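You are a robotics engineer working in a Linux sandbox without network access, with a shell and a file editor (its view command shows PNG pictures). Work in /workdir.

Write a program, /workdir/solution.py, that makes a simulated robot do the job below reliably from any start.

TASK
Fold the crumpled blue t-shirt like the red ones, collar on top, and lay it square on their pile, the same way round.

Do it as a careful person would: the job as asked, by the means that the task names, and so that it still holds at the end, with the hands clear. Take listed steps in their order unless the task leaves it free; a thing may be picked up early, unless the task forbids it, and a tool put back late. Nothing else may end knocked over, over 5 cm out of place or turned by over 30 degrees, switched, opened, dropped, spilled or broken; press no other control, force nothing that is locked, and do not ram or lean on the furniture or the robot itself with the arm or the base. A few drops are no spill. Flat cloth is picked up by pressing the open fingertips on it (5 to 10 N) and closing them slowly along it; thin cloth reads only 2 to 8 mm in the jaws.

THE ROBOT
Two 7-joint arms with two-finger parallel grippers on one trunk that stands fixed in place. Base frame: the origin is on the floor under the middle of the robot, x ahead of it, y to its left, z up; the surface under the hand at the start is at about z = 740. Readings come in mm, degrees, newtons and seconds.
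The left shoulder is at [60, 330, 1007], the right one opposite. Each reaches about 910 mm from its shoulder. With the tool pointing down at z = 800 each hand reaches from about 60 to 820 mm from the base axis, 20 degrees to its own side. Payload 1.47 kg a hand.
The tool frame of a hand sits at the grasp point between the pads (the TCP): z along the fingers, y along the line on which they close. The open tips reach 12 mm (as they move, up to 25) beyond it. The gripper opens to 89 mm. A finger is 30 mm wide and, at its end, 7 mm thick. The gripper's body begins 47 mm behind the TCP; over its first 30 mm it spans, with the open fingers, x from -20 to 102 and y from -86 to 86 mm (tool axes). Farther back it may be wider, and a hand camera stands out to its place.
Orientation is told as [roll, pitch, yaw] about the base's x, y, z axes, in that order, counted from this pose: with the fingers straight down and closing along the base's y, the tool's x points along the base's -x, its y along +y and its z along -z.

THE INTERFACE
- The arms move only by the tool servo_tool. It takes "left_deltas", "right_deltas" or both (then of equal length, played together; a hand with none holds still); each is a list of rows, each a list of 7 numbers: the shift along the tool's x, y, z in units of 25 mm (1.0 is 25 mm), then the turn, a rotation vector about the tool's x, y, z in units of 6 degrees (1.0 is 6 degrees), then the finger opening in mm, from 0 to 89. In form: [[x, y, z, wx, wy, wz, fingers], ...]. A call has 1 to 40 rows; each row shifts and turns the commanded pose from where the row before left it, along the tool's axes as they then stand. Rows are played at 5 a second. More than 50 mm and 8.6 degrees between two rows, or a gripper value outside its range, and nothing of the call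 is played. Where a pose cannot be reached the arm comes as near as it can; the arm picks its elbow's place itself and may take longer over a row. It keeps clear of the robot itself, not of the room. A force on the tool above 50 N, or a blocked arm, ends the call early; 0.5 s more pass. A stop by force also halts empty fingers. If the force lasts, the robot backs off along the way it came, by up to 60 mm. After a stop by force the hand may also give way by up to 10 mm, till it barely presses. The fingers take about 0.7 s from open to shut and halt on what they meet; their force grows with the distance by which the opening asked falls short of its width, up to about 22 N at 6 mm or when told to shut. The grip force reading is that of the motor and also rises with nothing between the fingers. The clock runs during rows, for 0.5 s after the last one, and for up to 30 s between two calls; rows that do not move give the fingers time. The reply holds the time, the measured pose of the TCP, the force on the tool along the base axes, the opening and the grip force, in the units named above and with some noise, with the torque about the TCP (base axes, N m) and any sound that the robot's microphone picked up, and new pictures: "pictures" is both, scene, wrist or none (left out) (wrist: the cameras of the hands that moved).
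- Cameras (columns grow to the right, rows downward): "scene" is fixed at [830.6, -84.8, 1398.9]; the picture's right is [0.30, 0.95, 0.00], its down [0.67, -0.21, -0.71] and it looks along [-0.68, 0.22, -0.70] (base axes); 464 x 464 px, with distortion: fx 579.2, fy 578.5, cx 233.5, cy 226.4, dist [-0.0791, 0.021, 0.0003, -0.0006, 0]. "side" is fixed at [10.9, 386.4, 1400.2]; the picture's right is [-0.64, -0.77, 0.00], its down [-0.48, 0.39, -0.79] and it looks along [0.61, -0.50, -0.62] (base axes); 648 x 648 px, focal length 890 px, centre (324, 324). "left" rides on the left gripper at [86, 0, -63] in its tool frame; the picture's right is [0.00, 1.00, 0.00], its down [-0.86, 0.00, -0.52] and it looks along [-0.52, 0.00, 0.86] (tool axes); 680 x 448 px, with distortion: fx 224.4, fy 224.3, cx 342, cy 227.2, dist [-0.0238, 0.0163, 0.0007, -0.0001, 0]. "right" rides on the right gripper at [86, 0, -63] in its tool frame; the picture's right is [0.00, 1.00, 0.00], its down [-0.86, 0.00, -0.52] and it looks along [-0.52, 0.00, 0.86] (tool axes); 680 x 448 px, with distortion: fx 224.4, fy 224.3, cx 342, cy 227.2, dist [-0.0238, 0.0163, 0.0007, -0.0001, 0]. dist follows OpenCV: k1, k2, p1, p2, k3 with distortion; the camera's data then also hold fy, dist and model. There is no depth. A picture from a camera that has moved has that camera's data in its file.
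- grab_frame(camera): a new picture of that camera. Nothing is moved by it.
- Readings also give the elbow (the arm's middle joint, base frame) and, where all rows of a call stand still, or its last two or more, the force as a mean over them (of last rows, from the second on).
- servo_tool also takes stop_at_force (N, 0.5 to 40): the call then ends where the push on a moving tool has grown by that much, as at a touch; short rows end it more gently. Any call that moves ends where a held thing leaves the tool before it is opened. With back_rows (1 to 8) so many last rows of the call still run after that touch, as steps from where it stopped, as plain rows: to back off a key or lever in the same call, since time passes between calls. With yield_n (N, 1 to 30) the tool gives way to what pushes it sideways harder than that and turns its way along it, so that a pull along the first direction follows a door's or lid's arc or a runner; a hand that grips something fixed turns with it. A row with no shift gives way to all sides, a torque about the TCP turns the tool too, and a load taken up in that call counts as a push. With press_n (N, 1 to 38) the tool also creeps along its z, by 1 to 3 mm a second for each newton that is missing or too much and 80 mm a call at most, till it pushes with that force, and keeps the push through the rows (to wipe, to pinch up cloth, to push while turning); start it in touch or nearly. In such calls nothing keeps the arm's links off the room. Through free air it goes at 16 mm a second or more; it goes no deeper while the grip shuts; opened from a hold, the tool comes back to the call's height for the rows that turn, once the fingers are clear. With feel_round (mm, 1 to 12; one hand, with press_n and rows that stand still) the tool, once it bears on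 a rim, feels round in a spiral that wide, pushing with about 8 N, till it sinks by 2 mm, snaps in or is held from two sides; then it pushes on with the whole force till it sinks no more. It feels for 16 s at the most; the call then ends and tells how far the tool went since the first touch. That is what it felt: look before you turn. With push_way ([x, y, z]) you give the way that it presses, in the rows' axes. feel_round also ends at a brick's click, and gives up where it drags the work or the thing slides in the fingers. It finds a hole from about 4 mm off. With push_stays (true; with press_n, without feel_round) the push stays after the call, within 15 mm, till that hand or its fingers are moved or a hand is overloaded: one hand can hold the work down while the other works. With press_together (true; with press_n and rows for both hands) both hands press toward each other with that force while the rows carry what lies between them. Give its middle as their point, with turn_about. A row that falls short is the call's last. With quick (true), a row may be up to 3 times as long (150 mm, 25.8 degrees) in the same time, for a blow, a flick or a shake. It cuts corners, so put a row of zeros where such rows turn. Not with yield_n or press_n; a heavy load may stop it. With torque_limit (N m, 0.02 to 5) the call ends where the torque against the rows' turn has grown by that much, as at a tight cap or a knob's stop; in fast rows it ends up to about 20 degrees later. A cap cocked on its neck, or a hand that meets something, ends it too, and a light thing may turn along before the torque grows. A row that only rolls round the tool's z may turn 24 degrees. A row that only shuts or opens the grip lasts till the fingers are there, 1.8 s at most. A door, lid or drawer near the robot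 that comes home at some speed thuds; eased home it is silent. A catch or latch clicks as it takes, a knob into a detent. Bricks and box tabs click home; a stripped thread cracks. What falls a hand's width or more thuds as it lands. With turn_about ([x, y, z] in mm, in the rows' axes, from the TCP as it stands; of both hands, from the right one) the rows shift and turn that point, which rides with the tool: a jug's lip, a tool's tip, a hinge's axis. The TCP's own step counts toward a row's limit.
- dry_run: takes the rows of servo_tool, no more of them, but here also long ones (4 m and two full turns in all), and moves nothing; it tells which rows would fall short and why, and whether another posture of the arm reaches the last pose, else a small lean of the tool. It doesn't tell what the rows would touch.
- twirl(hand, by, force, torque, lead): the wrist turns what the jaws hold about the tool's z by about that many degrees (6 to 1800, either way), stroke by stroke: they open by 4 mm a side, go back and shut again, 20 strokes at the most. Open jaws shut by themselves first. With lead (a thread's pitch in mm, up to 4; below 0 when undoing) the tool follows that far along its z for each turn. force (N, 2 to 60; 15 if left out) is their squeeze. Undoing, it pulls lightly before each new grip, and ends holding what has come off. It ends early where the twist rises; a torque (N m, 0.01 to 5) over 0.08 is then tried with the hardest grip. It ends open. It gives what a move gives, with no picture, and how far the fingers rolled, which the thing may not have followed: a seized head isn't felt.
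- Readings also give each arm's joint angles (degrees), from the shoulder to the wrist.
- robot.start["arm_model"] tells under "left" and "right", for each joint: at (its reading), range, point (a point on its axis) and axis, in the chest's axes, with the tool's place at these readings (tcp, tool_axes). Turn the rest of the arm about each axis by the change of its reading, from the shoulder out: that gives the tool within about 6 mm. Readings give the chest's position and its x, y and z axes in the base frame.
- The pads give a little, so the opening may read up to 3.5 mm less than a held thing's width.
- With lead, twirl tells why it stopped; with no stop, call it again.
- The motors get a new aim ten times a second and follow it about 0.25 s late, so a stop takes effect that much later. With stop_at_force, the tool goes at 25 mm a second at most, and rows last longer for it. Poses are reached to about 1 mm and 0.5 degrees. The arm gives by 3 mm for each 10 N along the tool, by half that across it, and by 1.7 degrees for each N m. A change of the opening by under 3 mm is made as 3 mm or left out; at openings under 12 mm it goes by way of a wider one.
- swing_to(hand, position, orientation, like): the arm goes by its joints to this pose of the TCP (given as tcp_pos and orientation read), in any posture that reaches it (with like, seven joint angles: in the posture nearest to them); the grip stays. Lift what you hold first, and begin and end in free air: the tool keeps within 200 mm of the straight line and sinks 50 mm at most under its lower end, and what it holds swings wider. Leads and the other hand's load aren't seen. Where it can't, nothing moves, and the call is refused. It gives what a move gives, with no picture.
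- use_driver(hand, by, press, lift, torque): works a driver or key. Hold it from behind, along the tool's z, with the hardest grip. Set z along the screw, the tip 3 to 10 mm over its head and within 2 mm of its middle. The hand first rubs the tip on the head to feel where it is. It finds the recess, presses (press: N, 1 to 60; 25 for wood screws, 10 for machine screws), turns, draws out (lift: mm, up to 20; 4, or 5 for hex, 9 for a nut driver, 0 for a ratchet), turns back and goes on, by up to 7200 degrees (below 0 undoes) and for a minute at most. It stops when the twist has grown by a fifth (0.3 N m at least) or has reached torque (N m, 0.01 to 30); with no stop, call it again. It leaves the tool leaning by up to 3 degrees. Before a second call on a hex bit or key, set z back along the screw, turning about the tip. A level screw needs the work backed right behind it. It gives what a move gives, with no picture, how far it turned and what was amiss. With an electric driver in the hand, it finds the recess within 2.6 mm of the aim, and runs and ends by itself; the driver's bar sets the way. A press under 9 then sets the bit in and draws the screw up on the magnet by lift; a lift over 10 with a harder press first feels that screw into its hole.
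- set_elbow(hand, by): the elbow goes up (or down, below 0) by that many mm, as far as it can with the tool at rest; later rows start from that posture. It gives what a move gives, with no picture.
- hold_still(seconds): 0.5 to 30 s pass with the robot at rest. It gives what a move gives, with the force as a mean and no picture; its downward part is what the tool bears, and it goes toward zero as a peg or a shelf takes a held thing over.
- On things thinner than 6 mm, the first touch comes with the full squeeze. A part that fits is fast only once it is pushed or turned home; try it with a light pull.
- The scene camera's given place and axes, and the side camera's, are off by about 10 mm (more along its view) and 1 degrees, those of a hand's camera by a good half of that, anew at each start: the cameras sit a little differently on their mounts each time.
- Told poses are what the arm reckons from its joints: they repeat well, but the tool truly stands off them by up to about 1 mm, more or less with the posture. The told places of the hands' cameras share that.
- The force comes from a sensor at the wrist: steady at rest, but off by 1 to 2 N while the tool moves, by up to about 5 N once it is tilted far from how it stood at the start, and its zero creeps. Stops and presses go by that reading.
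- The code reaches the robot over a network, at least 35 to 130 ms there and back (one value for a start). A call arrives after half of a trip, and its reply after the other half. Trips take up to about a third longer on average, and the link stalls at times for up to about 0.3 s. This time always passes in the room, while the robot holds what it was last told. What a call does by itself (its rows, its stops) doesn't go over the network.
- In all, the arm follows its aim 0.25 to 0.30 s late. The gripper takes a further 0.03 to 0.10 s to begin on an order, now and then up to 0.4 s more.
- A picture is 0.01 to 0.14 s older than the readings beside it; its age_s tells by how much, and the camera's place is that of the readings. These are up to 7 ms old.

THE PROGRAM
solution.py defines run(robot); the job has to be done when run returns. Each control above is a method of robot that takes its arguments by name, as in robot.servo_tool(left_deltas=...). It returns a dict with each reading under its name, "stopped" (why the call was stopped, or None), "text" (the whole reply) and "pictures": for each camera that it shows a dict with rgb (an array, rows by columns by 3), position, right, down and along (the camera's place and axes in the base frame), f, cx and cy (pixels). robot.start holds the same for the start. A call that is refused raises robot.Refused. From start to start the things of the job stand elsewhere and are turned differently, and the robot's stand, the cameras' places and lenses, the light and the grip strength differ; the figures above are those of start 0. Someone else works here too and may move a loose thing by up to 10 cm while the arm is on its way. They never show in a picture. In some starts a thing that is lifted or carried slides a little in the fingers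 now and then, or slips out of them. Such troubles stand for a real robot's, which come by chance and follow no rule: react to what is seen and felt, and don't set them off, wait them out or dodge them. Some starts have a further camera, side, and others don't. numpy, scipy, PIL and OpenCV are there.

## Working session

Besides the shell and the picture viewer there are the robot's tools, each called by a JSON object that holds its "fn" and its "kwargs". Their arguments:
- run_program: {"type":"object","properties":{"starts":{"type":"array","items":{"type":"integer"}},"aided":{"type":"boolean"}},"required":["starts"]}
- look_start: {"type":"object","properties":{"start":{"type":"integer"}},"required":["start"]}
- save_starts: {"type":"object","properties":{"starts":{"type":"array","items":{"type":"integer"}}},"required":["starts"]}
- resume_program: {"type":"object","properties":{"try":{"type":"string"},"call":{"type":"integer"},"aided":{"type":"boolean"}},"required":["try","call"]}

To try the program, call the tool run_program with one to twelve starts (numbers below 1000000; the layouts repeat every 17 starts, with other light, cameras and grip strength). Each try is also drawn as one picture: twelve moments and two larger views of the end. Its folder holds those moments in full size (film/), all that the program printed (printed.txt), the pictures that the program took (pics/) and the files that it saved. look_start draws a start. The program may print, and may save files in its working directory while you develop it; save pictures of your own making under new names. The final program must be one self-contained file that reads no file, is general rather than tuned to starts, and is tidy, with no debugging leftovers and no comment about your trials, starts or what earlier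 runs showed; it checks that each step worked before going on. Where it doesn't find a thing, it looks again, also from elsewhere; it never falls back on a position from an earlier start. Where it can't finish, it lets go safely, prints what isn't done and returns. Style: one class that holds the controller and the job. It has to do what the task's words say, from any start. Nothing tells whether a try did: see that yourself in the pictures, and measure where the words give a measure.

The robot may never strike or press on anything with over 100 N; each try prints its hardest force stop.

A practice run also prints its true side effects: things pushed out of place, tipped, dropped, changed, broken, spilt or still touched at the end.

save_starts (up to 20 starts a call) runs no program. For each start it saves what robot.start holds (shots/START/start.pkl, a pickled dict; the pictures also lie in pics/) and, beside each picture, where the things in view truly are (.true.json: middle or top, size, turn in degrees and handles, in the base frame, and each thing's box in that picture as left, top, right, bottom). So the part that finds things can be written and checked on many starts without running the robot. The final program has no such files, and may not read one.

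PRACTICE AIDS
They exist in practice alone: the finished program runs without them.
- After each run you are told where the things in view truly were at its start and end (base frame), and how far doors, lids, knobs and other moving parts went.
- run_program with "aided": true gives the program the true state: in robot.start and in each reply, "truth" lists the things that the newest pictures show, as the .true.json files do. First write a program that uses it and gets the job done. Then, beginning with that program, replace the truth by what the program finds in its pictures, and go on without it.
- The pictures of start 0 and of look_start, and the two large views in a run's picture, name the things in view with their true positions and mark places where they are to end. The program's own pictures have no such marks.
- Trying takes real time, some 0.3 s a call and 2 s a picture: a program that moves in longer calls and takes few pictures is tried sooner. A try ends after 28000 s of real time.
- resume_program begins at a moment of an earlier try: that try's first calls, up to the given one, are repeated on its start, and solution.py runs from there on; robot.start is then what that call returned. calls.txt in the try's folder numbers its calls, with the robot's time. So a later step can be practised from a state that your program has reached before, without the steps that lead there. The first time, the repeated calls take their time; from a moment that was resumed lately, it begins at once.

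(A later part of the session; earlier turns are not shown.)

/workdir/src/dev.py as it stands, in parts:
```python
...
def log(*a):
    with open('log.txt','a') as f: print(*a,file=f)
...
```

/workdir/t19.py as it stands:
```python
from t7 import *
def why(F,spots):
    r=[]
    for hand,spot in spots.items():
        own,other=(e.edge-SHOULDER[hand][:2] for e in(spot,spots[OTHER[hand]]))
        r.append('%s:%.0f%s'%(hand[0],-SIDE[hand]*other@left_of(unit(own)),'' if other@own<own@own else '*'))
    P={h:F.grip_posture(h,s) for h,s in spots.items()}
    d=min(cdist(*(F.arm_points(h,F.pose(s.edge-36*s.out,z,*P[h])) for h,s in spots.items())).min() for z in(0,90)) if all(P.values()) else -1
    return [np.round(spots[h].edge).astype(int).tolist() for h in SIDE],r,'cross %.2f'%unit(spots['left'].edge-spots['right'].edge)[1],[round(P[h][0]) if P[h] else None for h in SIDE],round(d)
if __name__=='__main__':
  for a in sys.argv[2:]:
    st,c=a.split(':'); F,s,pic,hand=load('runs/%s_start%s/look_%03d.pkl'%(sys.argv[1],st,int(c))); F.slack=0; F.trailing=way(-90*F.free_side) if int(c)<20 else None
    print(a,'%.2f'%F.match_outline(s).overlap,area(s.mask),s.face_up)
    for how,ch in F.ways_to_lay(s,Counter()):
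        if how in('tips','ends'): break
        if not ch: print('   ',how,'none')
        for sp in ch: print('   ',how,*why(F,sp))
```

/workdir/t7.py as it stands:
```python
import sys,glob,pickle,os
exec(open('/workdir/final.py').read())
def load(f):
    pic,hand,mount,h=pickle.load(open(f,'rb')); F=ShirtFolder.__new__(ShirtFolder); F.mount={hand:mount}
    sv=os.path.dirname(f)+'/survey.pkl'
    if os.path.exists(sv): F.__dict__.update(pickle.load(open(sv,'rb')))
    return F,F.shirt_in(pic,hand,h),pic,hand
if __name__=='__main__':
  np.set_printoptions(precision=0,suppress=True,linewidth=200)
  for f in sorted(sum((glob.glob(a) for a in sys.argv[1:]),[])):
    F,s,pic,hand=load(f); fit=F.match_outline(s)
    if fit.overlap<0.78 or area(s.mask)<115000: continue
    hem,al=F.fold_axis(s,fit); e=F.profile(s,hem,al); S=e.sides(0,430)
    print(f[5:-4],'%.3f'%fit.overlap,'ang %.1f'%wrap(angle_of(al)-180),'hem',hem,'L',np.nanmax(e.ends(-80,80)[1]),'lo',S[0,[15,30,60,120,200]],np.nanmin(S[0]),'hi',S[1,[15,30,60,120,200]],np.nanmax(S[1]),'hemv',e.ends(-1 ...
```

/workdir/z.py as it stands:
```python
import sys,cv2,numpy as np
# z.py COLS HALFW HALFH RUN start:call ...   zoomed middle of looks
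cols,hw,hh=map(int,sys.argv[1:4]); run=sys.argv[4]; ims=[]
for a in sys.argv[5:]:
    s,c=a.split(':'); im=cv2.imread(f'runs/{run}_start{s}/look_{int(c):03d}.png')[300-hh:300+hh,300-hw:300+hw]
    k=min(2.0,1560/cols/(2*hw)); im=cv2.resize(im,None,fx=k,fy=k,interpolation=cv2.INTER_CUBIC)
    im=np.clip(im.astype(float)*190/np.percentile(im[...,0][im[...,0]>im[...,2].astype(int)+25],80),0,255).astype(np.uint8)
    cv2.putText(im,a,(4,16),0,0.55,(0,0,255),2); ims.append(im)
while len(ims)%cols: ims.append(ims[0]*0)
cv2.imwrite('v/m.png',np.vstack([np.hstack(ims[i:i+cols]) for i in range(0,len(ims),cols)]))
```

View /workdir/v/m.png

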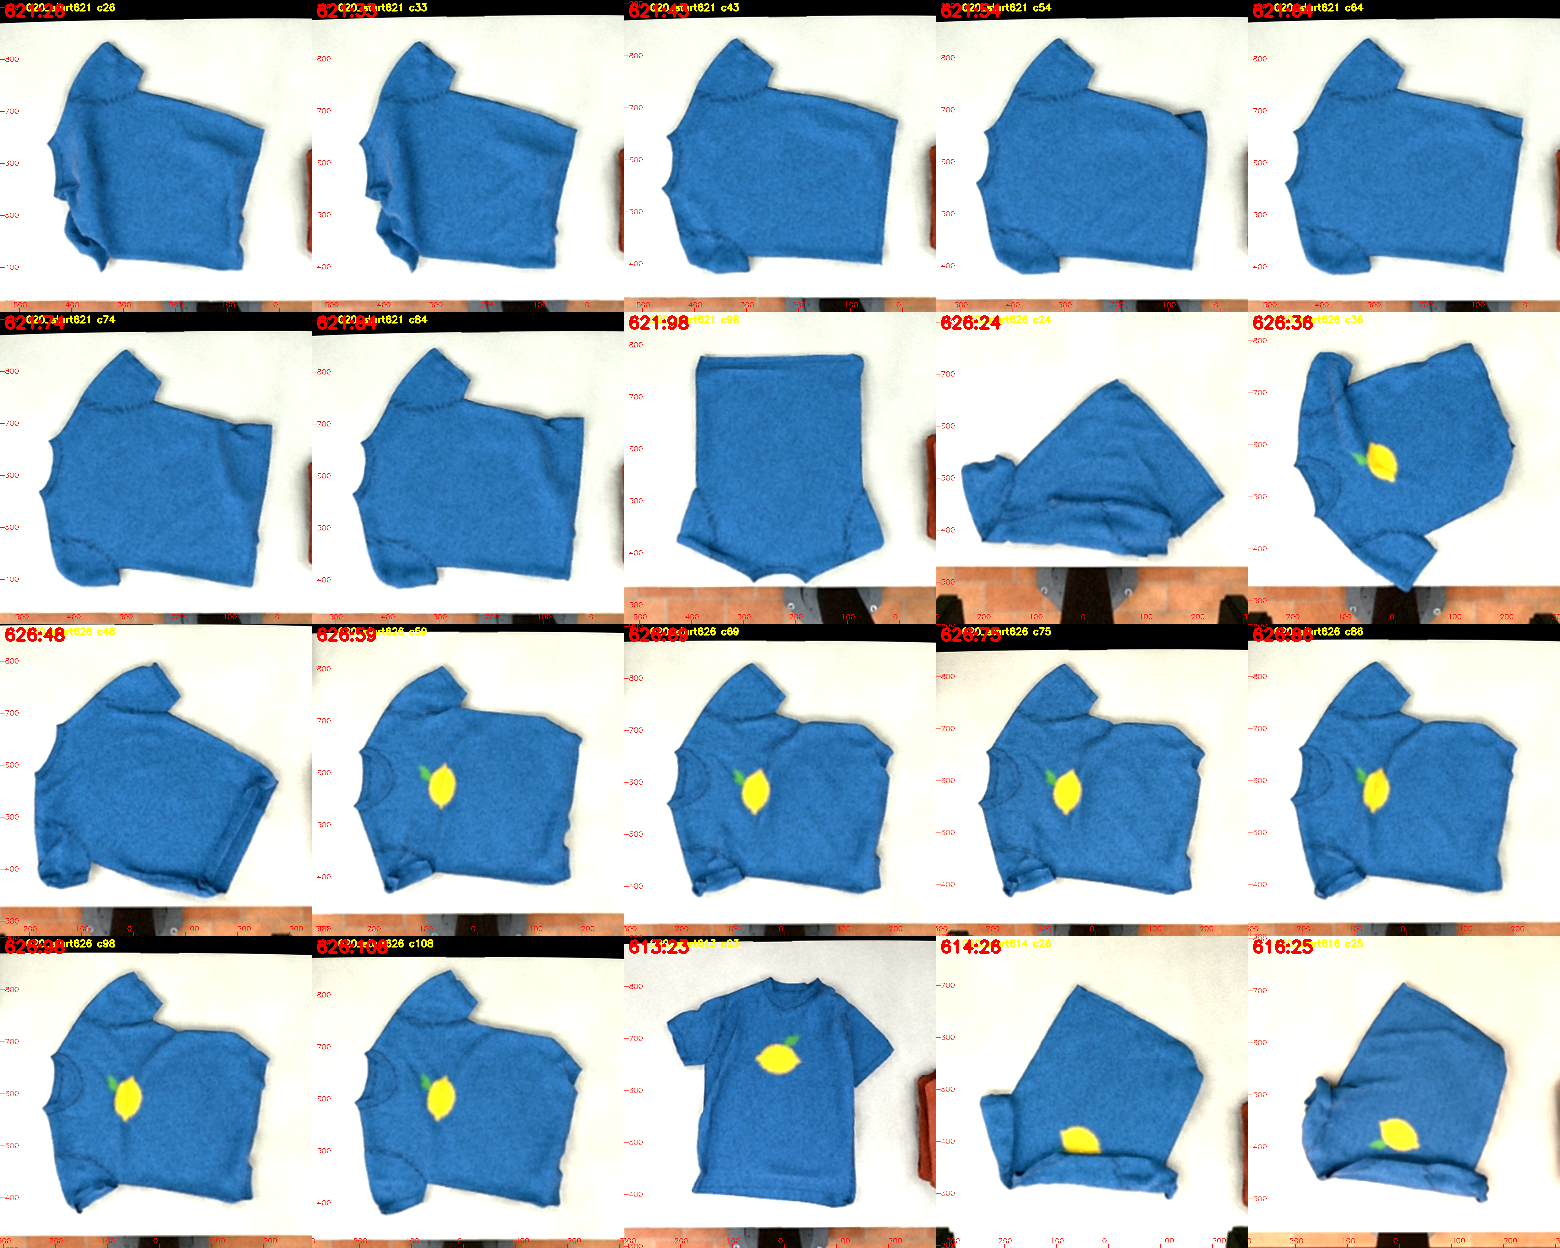

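```bash
cd /workdir; python3 t19.py 020 621:26 621:43 621:84 626:48 626:59 626:69 | grep -v flank; sed -n '/= shirt 69/,/= shirt 75/p' runs/020_start626/log.txt | grep -v TRUTH | cut -c1-420; python3 z.py 6 300 300 020 615:74 615:85 615:94 615:103 615:113 615:124 615:135 615:145 615:158 621:145 621:156 623:84 623:94 623:107 623:120 623:135 623:147 627:72 627:82 627:91 627:96 627:106 627:113 627:123 627:133 627:143 627:153 620:104 620:114 620:124
```

```text
621:26 0.82 121712.0 False
    hem [[664, 32], [397, 76]] ['l:78', 'r:-234*'] cross -0.16 [-146, -56] 79
    shoulders [[735, 405], [559, 432]] ['l:-46', 'r:-162*'] cross -0.15 [-11, None] -1
621:43 0.93 139964.0 False
    hem [[676, 12], [402, 44]] ['l:97', 'r:-224*'] cross -0.12 [-143, -53] 91
    shoulders [[725, 404], [478, 437]] ['l:-61', 'r:-234*'] cross -0.14 [-8, 52] 184
621:84 0.93 141448.0 False
    hem [[709, 24], [404, 51]] ['l:106', 'r:-244*'] cross -0.09 [-94, -54] 154
    shoulders [[735, 402], [489, 446]] ['l:-70', 'r:-237*'] cross -0.18 [-9, None] -1
626:48 0.92 139504.0 False
    hem [[573, -274], [351, -160]] ['l:95', 'r:-211*'] cross -0.46 [-101, -71] 173
    shoulders [[732, 79], [509, 193]] ['l:-29', 'r:-243*'] cross -0.46 [-26, -26] 25
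626:59 0.92 133992.0 True
    hem [[394, -169], [669, -197]] ['l:-213*', 'r:86'] cross 0.10 [-55, 35] 101
    shoulders [[474, 212], [722, 179]] ['l:-36*', 'r:177'] cross 0.13 [-10, 0] 58
626:69 0.91 134396.0 True
    hem [[396, -177], [664, -203]] ['l:-209*', 'r:81'] cross 0.10 [-58, 32] 96
    shoulders [[494, 208], [740, 161]] ['l:-20*', 'r:182'] cross 0.19 [-13, 7] 107
  = shirt 69 (centre=577,13.1 face_up=True whole=True) area 134396.0
  = match_outline (overlap=0.906 hem=530,-202 along=0.218,0.976)
  = lies_ready False
  = match_outline (overlap=0.906 hem=530,-202 along=0.218,0.976)
  = next_lay [shoulders l:(edge=494,208 out=0.218,0.976) r:(edge=740,161 out=0.218,0.976)]
>> lay_by_edge [] 
>> pinch [l:(edge=494,208 out=0.218,0.976) r:(edge=740,161 out=0.218,0.976)] 
70 t=190.6 re=2021 n6 l 500,208,844 o4,16,168 F0,-0,0 w48.3| r 726,162,845 o5,44,-171 F0,-0,-0 w48.0| 
  = find_edge 494,206
  = find_edge 740,165
71 t=192.2 re=2023 n7 l 501,208,827 o4,16,168 F0,-0,-0 w48.3| r 726,164,830 o5,44,-171 F-0,-0,-0 w48.0|  !!right hand out of reach, approached as far as the arm can: row 1 (row 1: the arm would meet the other arm; short by 3.0 mm and 0.0 degrees)
72 t=193.1 re=2025 n7 l 501,208,849 o4,16,168 F0,-0,0 w48.3| r 725,162,886 o5,44,-171 F0,-1,-0 w48.0|  !!left hand out of reach, approached as far as the arm can: row 1 (row 1: the arm would meet the other arm; short by 44.0 mm and 0.0 degrees)
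  J swing_to 73 -6,-27,-0,133,-0,74,-6 | 57,66,-35,52,-0,33,44
74 t=198.6 re=2032 n7 l 521,15,1189 o0,14,-180 F0,-0,0 w88.5| r 401,-369,1026 o0,0,-180 F0,-0,-0 w88.8| 
  J grab_frame 75 13,13,32,69,-16,89,42 | 50,-39,-43,131,-26,81,19
  = print_in (centre=457,-439 angle=-87.8 area=3.34e+03)
  = shirt 75 (centre=573,12.4 face_up=True whole=True) area 133908.0
```

View /workdir/v/m.png

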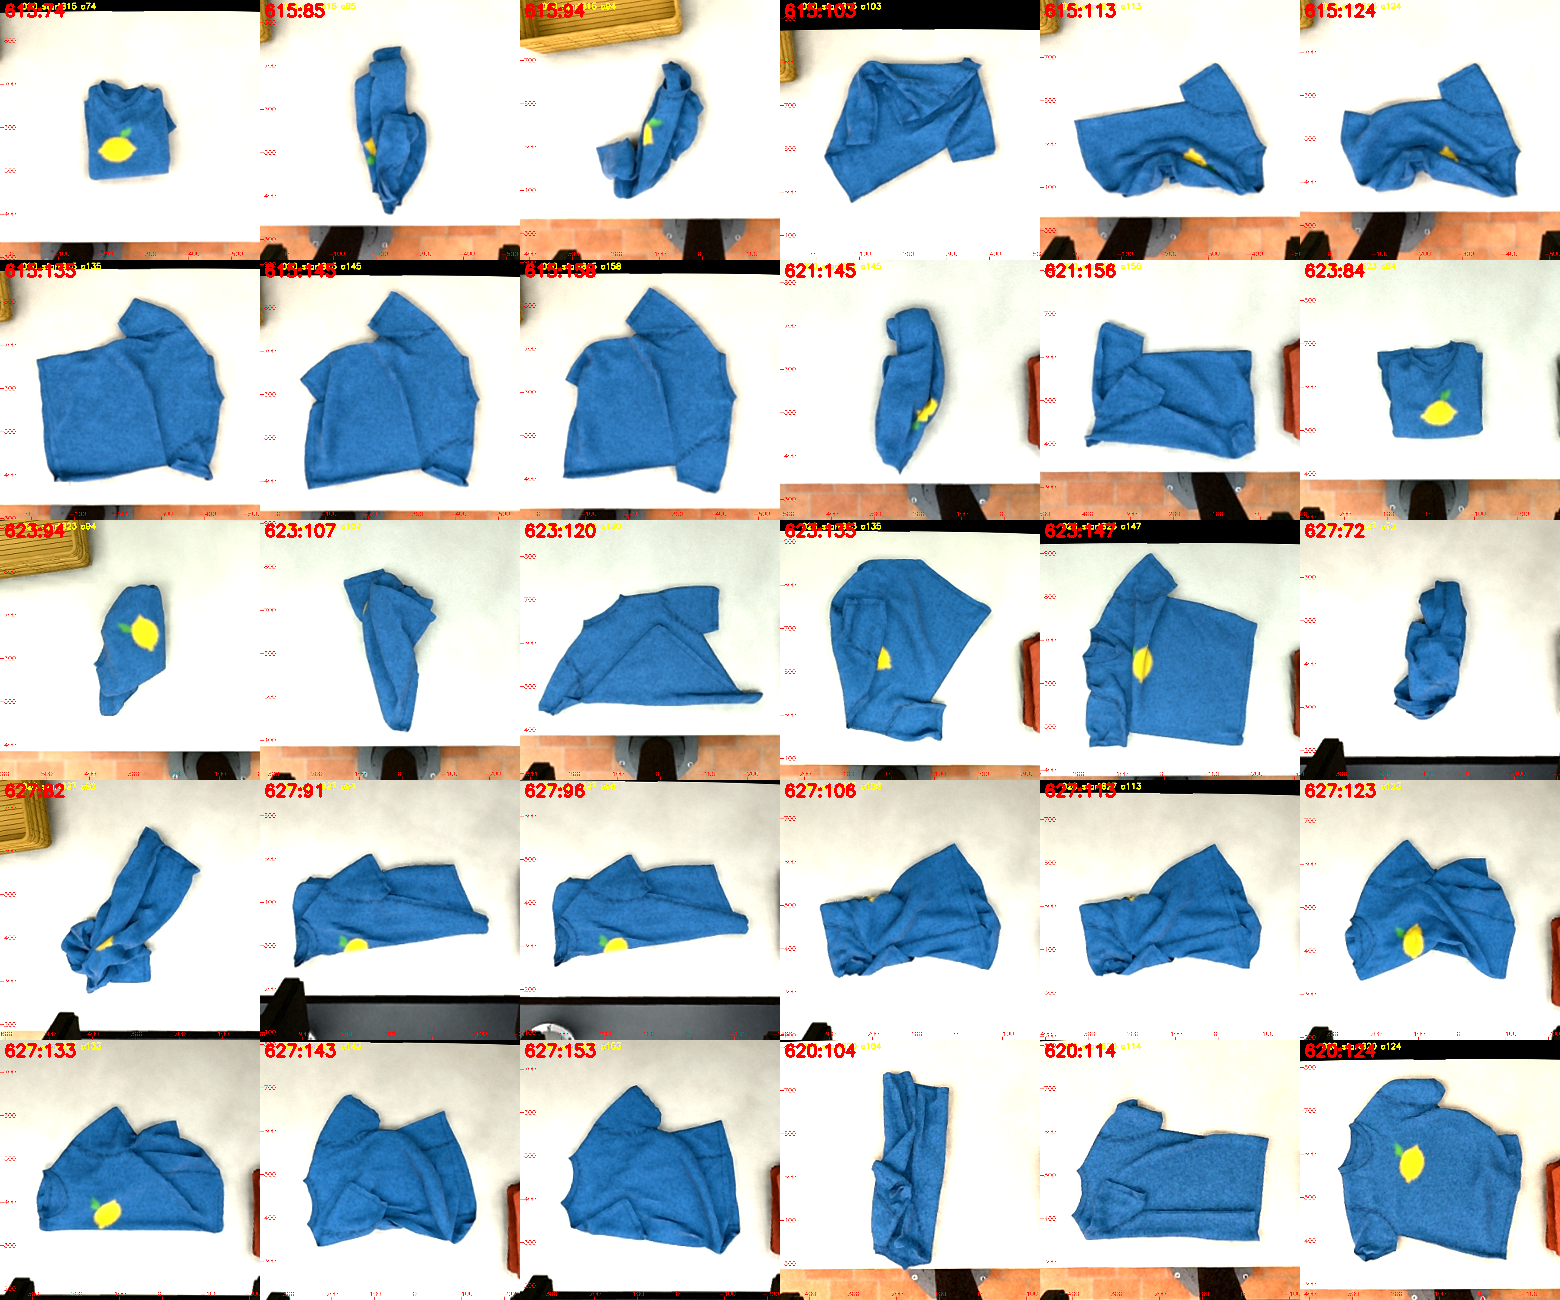

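```bash
cd /workdir; python3 z.py 6 150 240 020 615:65 621:125 623:67 627:51 620:100 632:52 613:75 614:89 616:76 619:82 628:79 620:83; cp v/m.png v/a.png; python3 z.py 6 150 150 020 615:74 621:136 623:78 627:61 632:62 632:91 613:89 614:101 616:88 619:92 628:91 628:109; python3 -c "
import cv2,numpy as np
cv2.imwrite('v/m.png',np.vstack([cv2.imread('v/a.png'),cv2.imread('v/m.png')]))"
```

```text
(no output)
```

View /workdir/v/m.png

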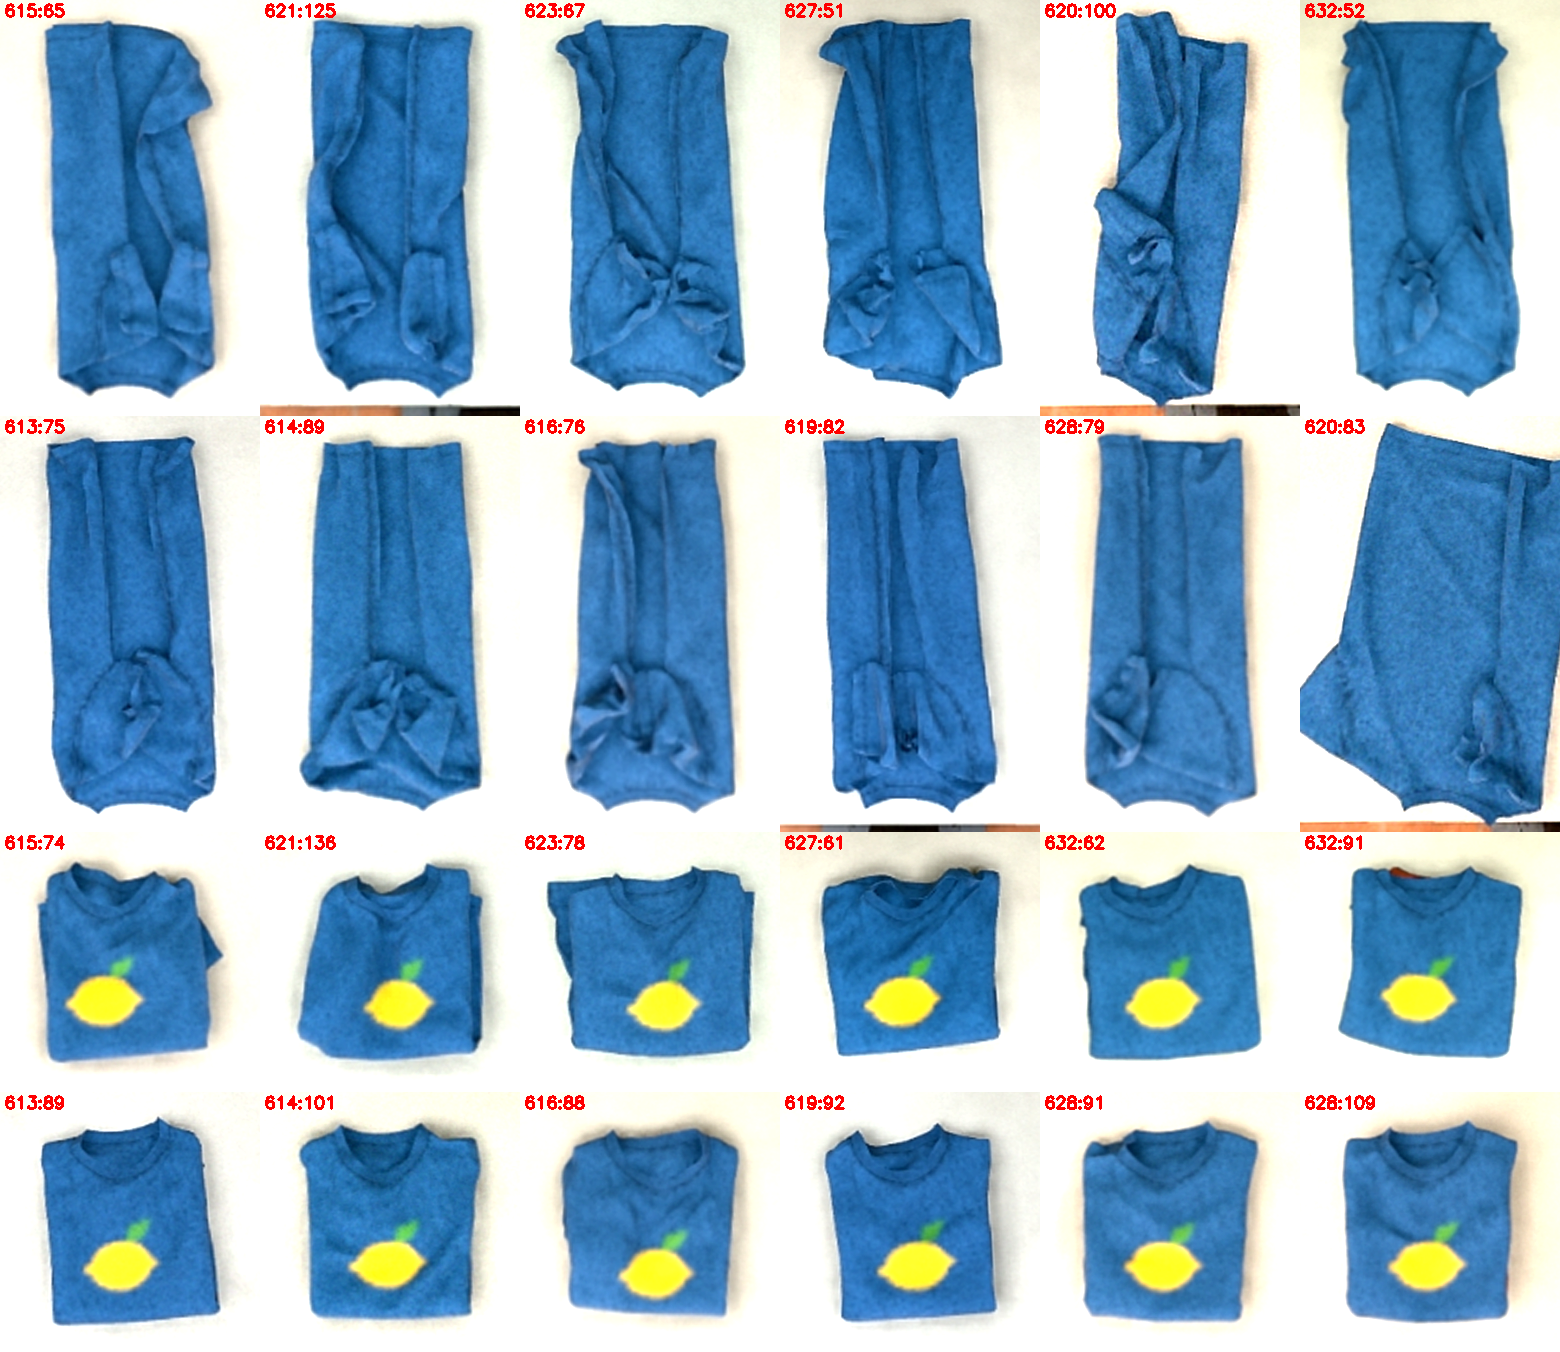

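```bash
cd /workdir; python3 z.py 6 220 240 020 615:36 615:45 615:52 632:33 632:41 632:52 621:109 621:117 621:125 623:45 623:55 623:67 627:27 627:38 627:51 620:61 620:72 620:92; for s in 615 632 621 623 627 620; do echo == $s; sed -n '/>> fold_sides/,/= fold_in_half\|next_lay/p' runs/020_start$s/log.txt | grep -E '>> pinch|= shirt|!!|stopped|>> trail' | head -16 | sed -E 's/ out=[-0-9.,e]+//g; s/\(centre.*//; s/re=.*(!!|stopped)/\1/' | cut -c1-170; done
```

```text
== 615
>> pinch [r:(edge=675,-403 end=672,-299)] 
  = shirt 36 
>> pinch [r:(edge=470,-430 end=465,-292)] 
  = shirt 45 
>> pinch [r:(edge=673,-342 end=672,-299)] 
  = shirt 52 
>> pinch [l:(edge=442,-52.7 end=448,-241) r:(edge=753,-85.7 end=756,-186)] 
  = shirt 65 
>> pinch [l:(edge=364,-191) r:(edge=379,-338) 55] 
== 632
>> pinch [r:(edge=689,-379 end=684,-280)] 
  = shirt 33 
>> pinch [r:(edge=524,-444 end=513,-239)] 
  = shirt 41 
>> pinch [l:(edge=496,-19.1 end=508,-235) r:(edge=760,-67.2 end=765,-157)] 
  = shirt 52 
>> pinch [l:(edge=379,-165) r:(edge=388,-320) 55] 
== 621
>> pinch [r:(edge=449,34.1 end=445,206) l:(edge=760,69.3 end=757,191)] 
  = shirt 109 
>> pinch [l:(edge=665,389 end=667,289)] 
  = shirt 117 
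>> pinch [l:(edge=473,421 end=476,269)] 
  = shirt 125 
>> pinch [l:(edge=367,305) r:(edge=356,158) 55] 
== 623
>> pinch [r:(edge=569,-206 end=558,-34.3) l:(edge=792,-157 end=784,-47.4)] 
  = shirt 45 
>> pinch [l:(edge=556,195 end=569,1.52) r:(edge=789,155 end=795,66.5)] 
50 t=144.2 !!left hand out of reach, approached as far as the arm can: row 4 (row 4: the arm would meet the other arm; short by 16.0 mm and 3.0 degrees)
  = shirt 55 
>> pinch [l:(edge=561,200 end=574,2.85) r:(edge=796,140 end=801,66.9)] 
  = shirt 67 
>> pinch [l:(edge=443,69.3) r:(edge=438,-95.4) 55] 
== 627
>> pinch [r:(edge=448,-124 end=441,53.8) l:(edge=695,-83.9 end=690,40)] 
  = shirt 38 
>> pinch [l:(edge=433,255 end=439,105) r:(edge=682,232 end=685,150)] 
  = shirt 51 
>> pinch [l:(edge=323,153) r:(edge=316,-17.7) 55] 
== 620
>> pinch [r:(edge=400,-50 end=398,96) l:(edge=711,-28.8 end=710,89.2)] 
  = shirt 61 
>> pinch [l:(edge=396,335 end=398,149) r:(edge=677,293 end=678,193)] 
67 t=174.5 stopped in row 1 (left hand): the arm was blocked (arm near the robot's body); the commanded pose is now the measured one
  = shirt 72 
>> pinch [l:(edge=401,325 end=403,156) r:(edge=683,287 end=684,195)] 
77 t=200.8 !!left hand out of reach, approached as far as the arm can: row 6 (row 6: joint 1, 3, 4 at its end (1 is at the shoulder); short by 8.0 mm and 7.0 degrees)
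78 t=202.1 !!left hand out of reach, approached as far as the arm can: row 1 (row 1: joint 1, 3, 4 at its end (1 is at the shoulder); short by 3.0 mm and 7.0 degrees)
79 t=203.1 !!left hand out of reach, approached as far as the arm can: row 1 (row 1: joint 1, 3, 4 at its end (1 is at the shoulder); short by 33.0 mm and 14.0 degrees)
  = shirt 83 
>> pinch [l:(edge=619,329 end=621,155)] 
  = shirt 92 
>> pinch [l:(edge=459,333 end=461,167)] 
  = shirt 100 
  = shirt 104 
>> pinch [r:(edge=456,-118 end=452,148) l:(edge=733,-32.1 end=732,75.9)] 
```

View /workdir/v/m.png

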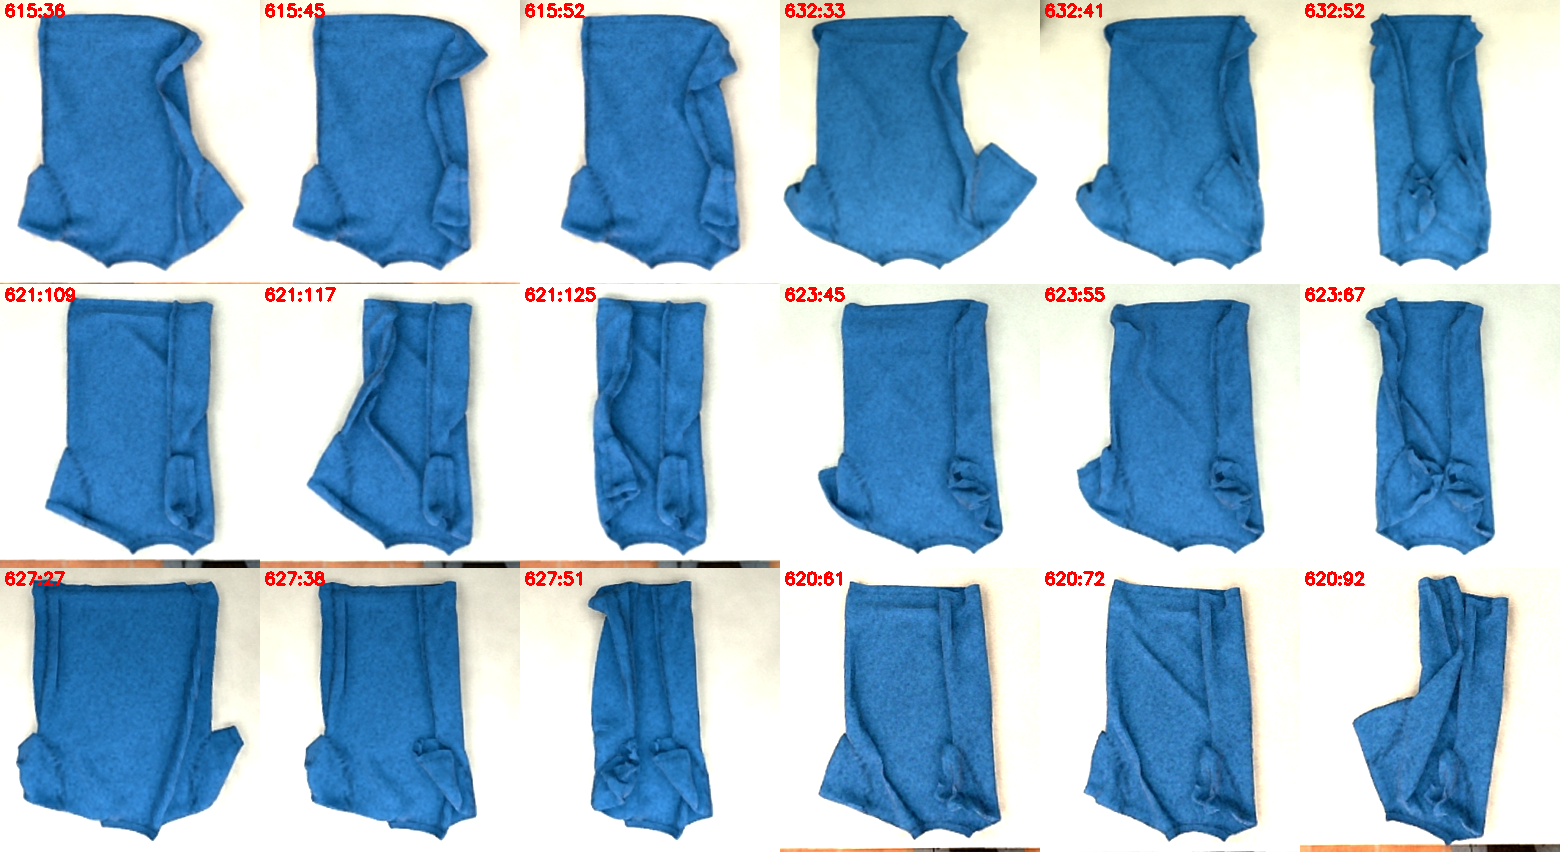

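```bash
cd /workdir; grep -E 'package|lies_on|TRUTH' runs/019_start524/log.txt | cut -c1-200; grep -E '^[0-9]+ t=' runs/019_start524/log.txt | sed -n 3,9p | cut -c1-150; echo; sed -n '/= shirt 61/,/= shirt 83/p' runs/020_start620/log.txt | grep -E '^[0-9]+ t=|  J' | cut -c1-135; echo; grep -E 'above|50 N|over 5|exceed' runs/020_start*/log.txt | cut -c10-330 | head; cd runs/019_start524; python3 - <<'EOF'
import cv2,numpy as np,glob
f=sorted(glob.glob('c*_ri.jpg')); print(f)
ims=[cv2.imread(x) for x in f[1:3]]
ims=[np.clip(cv2.resize(i[100:400,140:540],None,fx=1.3,fy=1.3,interpolation=cv2.INTER_CUBIC)*1.5,0,255).astype(np.uint8) for i in ims]
l=cv2.imread(sorted(glob.glob('look*.png'))[-1])[150:450,150:450]
cv2.imwrite('/workdir/v/m.png',np.hstack(ims+[cv2.resize(l,(390,390))]))
EOF
```

```text
  = package (middle=570,-25 along=1,0 length=212 width=186 fault=-2.1)
   TRUTH [[625, -430, 788], [605, -482, 800], [579, -507, 795], [515, -425, 795], [625, -436, 791]] 0.25 822.0 [[433, -354, 799], [429, -526, 799], [611, -544, 786], [623, -359, 799]]
  = package (middle=527,-446 along=1,1.51e-16 length=210 width=188 fault=-2)
  = lies_on_pile True
67 t=173.7 re=24 n1 l 596,61,772 o20,0,-180 F0,-1,0 w66.1| r 595,-110,772 o-20,-0,180 F-0,0,1 w66.1| 
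68 t=174.6 re=30 n1 l 596,61,771 o20,0,-180 F-0,-1,1 w66.1| r 595,-110,772 o-20,-0,180 F-0,1,1 w66.1| 
69 t=175.4 re=35 n1 l 597,62,771 o20,0,-180 F-1,-1,2 w66.1| r 595,-110,771 o-20,-0,180 F-2,-0,3 w66.1| 
70 t=176.2 re=41 n1 l 597,62,770 o20,0,-180 F-1,-0,3 w66.4| r 595,-110,771 o-20,-0,180 F-1,-0,3 w66.1| 
71 t=179.5 re=81 n6 l 599,29,768 o20,1,180 F-0,-1,11 w8.8| r 598,-77,771 o-20,0,-180 F-0,-0,13 w9.5| 
72 t=182.3 re=113 n11 l 491,38,1033 o30,8,-178 F0,-2,-0 w7.6| r 490,-88,1033 o-30,8,178 F0,1,-0 w8.5| 
73 t=186.0 re=151 n11 l 351,-380,1034 o31,13,-176 F0,-2,-0 w7.6| r 351,-506,1033 o-31,13,176 F0,0,-0 w8.5| 

62 t=161.1 re=1659 n7 l 403,334,844 o4,16,-179 F-0,-0,-1 w48.5| r 653,280,846 o5,52,-136 F-0,1,0 w48.1| 
63 t=163.2 re=1669 n7 l 404,329,768 o4,16,-179 F-1,-1,3 w48.8| r 653,274,767 o5,52,-136 F-0,0,1 w48.1| 
64 t=163.9 re=1676 n1 l 404,329,768 o4,16,-179 F-1,-1,3 w48.8| r 653,274,767 o5,52,-137 F-1,-0,3 w48.1| 
65 t=164.8 re=1683 n1 l 404,329,768 o4,16,-179 F-1,-1,3 w48.8| r 653,274,767 o5,52,-137 F-1,-1,4 w48.1| 
66 t=171.8 re=1775 n6 l 405,304,771 o4,16,-179 F0,-0,4 w4.1| r 669,256,768 o5,52,-137 F-0,-0,6 w3.3| 
67 t=174.5 re=1817 n13 l 414,300,777 o4,17,-179 F-7,-11,-6 w3.7| r 669,254,768 o5,52,-137 F-1,-0,2 w3.3| stopped in row 1 (left hand): 
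68 t=176.8 re=1834 n4 l 406,303,840 o4,17,-179 F-0,-1,-1 w39.6| r 669,256,835 o5,52,-137 F-0,1,0 w40.3| 
69 t=179.6 re=1837 n7 l 399,496,1024 o0,0,180 F-0,0,-1 w88.4| r 401,-244,1024 o0,0,-180 F-0,-0,0 w88.8| 
  J swing_to 70 -74,-26,40,126,17,75,-42 | 14,-25,0,132,0,73,14
71 t=182.9 re=1841 n5 l 458,131,1188 o-0,14,-180 F-0,0,-2 w88.4| r 400,-244,1025 o0,0,-180 F-0,0,0 w88.8| 
  J grab_frame 72 -64,-44,55,95,37,95,-4 | 14,-25,0,132,0,73,14
73 t=186.6 re=1848 n7 l 410,323,843 o4,16,-179 F-0,-1,-1 w48.5| r 660,273,841 o5,52,-137 F0,0,0 w48.5| 
74 t=188.9 re=1858 n7 l 409,320,768 o4,16,-178 F-1,-2,2 w48.5| r 660,269,767 o5,52,-137 F0,1,2 w48.5| 
75 t=189.7 re=1864 n1 l 409,320,768 o4,16,-178 F-2,-2,4 w48.8| r 660,269,767 o5,52,-137 F-1,-1,4 w48.5| 
76 t=196.7 re=1950 n6 l 410,296,770 o4,16,-179 F-0,-0,6 w4.1| r 675,251,768 o5,52,-136 F-1,0,5 w3.7| 
77 t=200.8 re=1996 n13 l 389,259,818 o15,37,-174 F0,-2,-1 w4.1| r 670,222,790 o-1,52,-140 F-1,1,0 w3.0|  !!left hand out of reach, appr
78 t=202.1 re=2008 n7 l 390,258,818 o16,37,-174 F-1,-2,-1 w40.0| r 670,222,791 o-1,52,-140 F-0,1,-0 w40.0|  !!left hand out of reach, a
79 t=203.1 re=2016 n8 l 390,258,819 o16,37,-174 F-0,-2,-1 w40.0| r 669,223,840 o-1,52,-140 F-0,1,0 w40.0|  !!left hand out of reach, ap
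  J swing_to 80 -19,-20,-6,127,-2,73,-24 | 41,60,-2,73,-22,-5,23
  J swing_to 81 -19,-20,-6,127,-2,72,-24 | 14,-25,0,132,0,73,14
82 t=212.2 re=2047 n5 l 459,130,1189 o0,14,-180 F0,-1,-1 w88.8| r 400,-244,1024 o0,0,180 F-0,-0,0 w88.4| 
  J grab_frame 83 -6,-15,29,98,2,83,24 | 14,-25,0,132,0,73,14

start614/log.txt:78 t=201.8 re=2034 n6 l 330,111,768 o4,-4,-89 F3,1,9 w34.4| r 327,-58,766 o-3,-4,91 F-0,0,3 w48.8| stopped in row 3 (right hand): the force on the tool passed its limit at 50 N (the readings are from after the stop); the commanded pose is now the measured one
start614/log.txt:86 t=215.2 re=2105 n6 l 334,110,769 o4,-4,-89 F4,1,11 w23.2| r 334,-58,769 o-3,-4,90 F1,0,4 w12.1| stopped in row 4 (right hand): the force on the tool passed its limit at 50 N (the readings are from after the stop); the commanded pose is now the measured one
start619/log.txt:79 t=219.5 re=1982 n6 l 335,66,768 o3,-4,-86 F0,0,5 w27.2| r 335,-82,766 o-3,-4,94 F-0,0,3 w46.3| stopped in row 3 (right hand): the force on the tool passed its limit at 50 N (the readings are from after the stop); the commanded pose is now the measured one
start620/log.txt:148 t=374.0 re=3224 n7 l 726,-34,767 o-4,12,150 F0,-1,-0 w48.5| r 464,-121,777 o-2,16,-180 F-1,1,4 w48.5| stopped in row 7 (right hand): the force on the tool passed its limit at 50 N (the readings are from after the stop); the commanded pose is now the measured one
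start621/log.txt:30 t=73.7 re=923 n6 l 458,391,767 o4,0,-101 F0,0,3 w11.2| r 402,102,767 o4,0,-101 F-0,-0,3 w12.5| stopped in row 4 (left hand): the force on the tool passed its limit at 50 N (the readings are from after the stop); the commanded pose is now the measured one
start627/log.txt:110 t=284.5 re=2924 n6 l 346,246,767 o-6,0,115 F1,-0,1 w26.0| r 386,-82,767 o7,0,-65 F1,1,0 w9.2| stopped in row 4 (left hand): the force on the tool passed its limit at 50 N (the readings are from after the stop); the commanded pose is now the measured one
['c065_ri.jpg', 'c071_ri.jpg', 'c072_ri.jpg', 'c073_ri.jpg', 'c074_ri.jpg']
```

View /workdir/v/m.png

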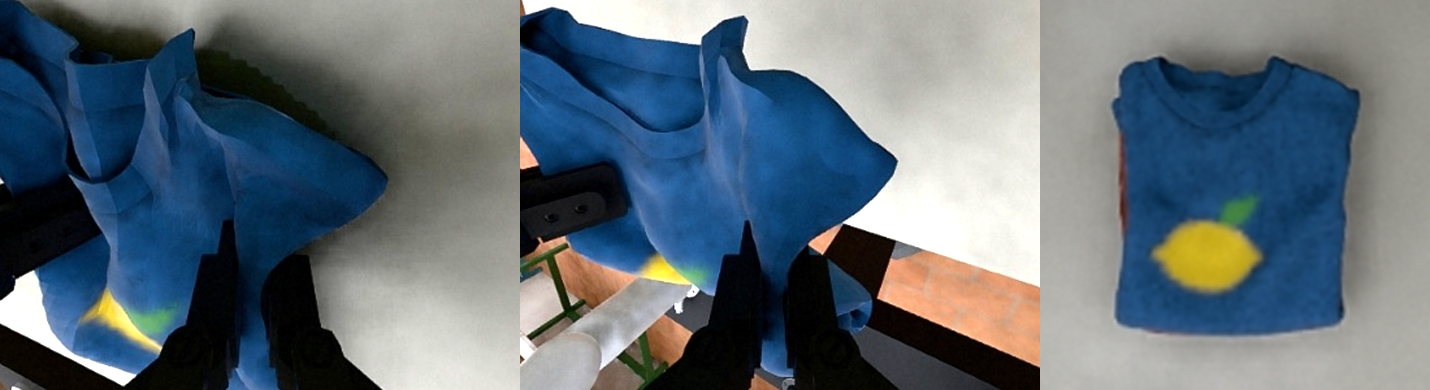

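```bash
cd /workdir; grep -E 'passed its limit' runs/020_start62[38]/log.txt | cut -c10-200; grep -B4 -A3 'passed its limit' runs/020_start628/log.txt | cut -c1-150;  grep -B5 -A2 'passed its limit' runs/020_start623/log.txt | cut -c1-150; grep -B4 -A1 'passed its limit' runs/020_start61[49]/log.txt | cut -c18-150; python3 - <<'EOF'
import re,glob,numpy as np
for run in('017','018','020'):
    out=[]
    for f in sorted(glob.glob(f'/workdir/runs/{run}_start*/log.txt')):
        t0=0;prev=None;o=[]
        for l in open(f):
            m=re.match(r'(\d+) t=([\d.]+) re=\d+ n(\d+) ',l)
            if not m: continue
            t=float(m[2]); w=[float(x) for x in re.findall(r' w([\d.]+)\|',l)]
            if m[3]=='6' and max(w)<12 and prev and min(prev)>40: o.append(round(t-t0))
            t0=t;prev=w
        out.append(''.join(map(str,o)))
    print(run,' '.join(out))
EOF
```

```text
start623/log.txt:101 t=271.5 re=2807 n17 l 437,214,990 o-5,-0,156 F-1,1,-5 w3.6| r 604,200,997 o-4,19,-136 F-1,-0,8 w4.0| stopped in row 15 (right hand): the force on the tool passed its limi
start628/log.txt:48 t=135.8 re=1519 n6 l 692,-154,770 o-3,24,151 F0,-1,2 w24.0| r 418,-216,768 o-2,15,-179 F2,-1,4 w42.3| stopped in row 3 (right hand): the force on the tool passed its limit
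  = find_edge 405,-212
  = find_edge 702,-155
46 t=133.8 re=1494 n7 l 690,-155,768 o-3,24,151 F-3,0,8 w48.8| r 413,-215,766 o-4,16,-179 F-5,-5,14 w50.0| 
47 t=134.7 re=1504 n1 l 690,-155,768 o-3,24,151 F-3,-0,8 w48.8| r 413,-214,767 o-4,16,-178 F-2,-3,8 w49.1| 
48 t=135.8 re=1519 n6 l 692,-154,770 o-3,24,151 F0,-1,2 w24.0| r 418,-216,768 o-2,15,-179 F2,-1,4 w42.3| stopped in row 3 (right hand): the force on t
49 t=138.3 re=1532 n4 l 692,-152,837 o-3,24,151 F0,-1,-1 w40.0| r 415,-216,837 o-3,15,-179 F0,-0,0 w39.6| 
50 t=140.7 re=1534 n5 l 447,5,1187 o-0,14,-180 F0,-0,-0 w88.7| r 398,-370,1024 o-0,0,-180 F0,-0,-0 w88.7| 
  J grab_frame 51 50,1,-5,83,-10,87,44 | 57,-44,-47,131,-31,84,23
96 t=252.6 re=2442 n7 l 469,366,765 o4,0,-112 F-0,0,3 w48.1| r 574,222,772 o-20,-0,148 F-1,0,2 w48.1| 
97 t=253.4 re=2450 n1 l 469,366,765 o4,0,-112 F-0,0,3 w48.1| r 574,222,772 o-20,-0,148 F-0,-0,3 w48.3| 
98 t=260.5 re=2639 n6 l 492,357,767 o4,-0,-112 F-0,-0,5 w4.4| r 588,242,770 o-20,-0,148 F-0,-1,8 w6.1| 
99 t=266.2 re=2735 n20 l 572,75,1248 o0,16,154 F1,0,-0 w3.6| r 617,-74,1246 o-0,24,-156 F-0,1,-1 w4.0| 
100 t=268.0 re=2761 n38 l 566,91,1248 o0,16,154 F1,-1,0 w4.0| r 622,-90,1245 o0,24,-156 F-0,2,-0 w4.4| stopped in row 6 (left hand): the force 
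101 t=271.5 re=2807 n17 l 437,214,990 o-5,-0,156 F-1,1,-5 w3.6| r 604,200,997 o-4,19,-136 F-1,-0,8 w4.0| stopped in row 15 (right hand): the force on 
>> trail [left] 
102 t=274.0 re=2832 n3 r 600,199,1004 o-3,21,-135 F2,1,1 w0.0| 
/log.txt-  = find_edge 311,-60.5
/log.txt-75 t=199.1 re=2002 n7 l 319,112,767 o3,-4,-89 F0,0,4 w55.3| r 321,-58,765 o-3,-4,91 F-0,0,1 w55.3| 
/log.txt-76 t=199.9 re=2011 n1 l 319,112,767 o4,-4,-89 F0,0,4 w55.3| r 321,-58,765 o-3,-4,91 F-0,0,1 w55.3| 
/log.txt-77 t=200.8 re=2021 n1 l 319,112,767 o4,-4,-89 F0,0,4 w55.3| r 321,-58,764 o-3,-4,91 F-1,-2,7 w55.3| 
/log.txt:78 t=201.8 re=2034 n6 l 330,111,768 o4,-4,-89 F3,1,9 w34.4| r 327,-58,766 o-3,-4,91 F-0,0,3 w48.8| stopped in row 3 (right h
/log.txt-79 t=203.6 re=2049 n4 l 326,112,836 o4,-4,-89 F0,-0,-1 w40.0| r 327,-57,835 o-3,-4,91 F0,0,-0 w39.6| 

/log.txt-  = find_edge 311,-61.7
/log.txt-83 t=211.5 re=2071 n7 l 320,112,766 o3,-4,-90 F0,1,4 w55.3| r 321,-60,766 o-3,-4,91 F0,0,0 w54.7| 
/log.txt-84 t=213.2 re=2084 n1 l 320,112,766 o3,-4,-90 F0,0,5 w55.3| r 320,-59,765 o-3,-4,91 F0,-0,3 w55.3| 
/log.txt-85 t=214.0 re=2091 n1 l 320,112,766 o4,-4,-90 F0,0,4 w55.3| r 320,-59,764 o-3,-4,91 F-0,-2,8 w55.3| 
/log.txt:86 t=215.2 re=2105 n6 l 334,110,769 o4,-4,-89 F4,1,11 w23.2| r 334,-58,769 o-3,-4,90 F1,0,4 w12.1| stopped in row 4 (right h
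/log.txt-87 t=216.9 re=2119 n4 l 331,112,837 o4,-4,-90 F1,-0,-1 w39.6| r 332,-58,836 o-3,-4,91 F0,0,-0 w40.3| 

/log.txt-  = find_edge 319,-86.5
/log.txt-76 t=216.6 re=1951 n7 l 325,67,766 o3,-4,-86 F0,0,1 w54.7| r 329,-84,765 o-3,-4,94 F-0,-0,2 w54.7| 
/log.txt-77 t=217.5 re=1960 n1 l 325,67,765 o3,-4,-86 F-0,0,3 w54.7| r 329,-84,765 o-3,-4,94 F-0,-1,3 w54.7| 
/log.txt-78 t=218.4 re=1968 n1 l 326,67,764 o3,-4,-86 F-1,2,8 w55.2| r 329,-83,765 o-3,-4,94 F0,-2,6 w55.2| 
/log.txt:79 t=219.5 re=1982 n6 l 335,66,768 o3,-4,-86 F0,0,5 w27.2| r 335,-82,766 o-3,-4,94 F-0,0,3 w46.3| stopped in row 3 (right ha
/log.txt-80 t=221.2 re=1997 n4 l 334,66,837 o3,-4,-86 F0,0,-1 w40.5| r 335,-82,836 o-3,-4,94 F-0,0,0 w39.6| 
017 3777772 727737727777 77327377773737277 7777777373323 7777737777 7777777 777773277 777377777777 777732 737777 777773277 7277777777737
018 777777777 777772 7773737777 7777773 777233 77777777 77627777 77777723777 7277777777 777772 777737777 777633
020 37777772 77777772 7372772727377737 77778772 77777772 737777777372737 777777777777277 77777732277777 776377377 77777377777677 77777733 7777773
```

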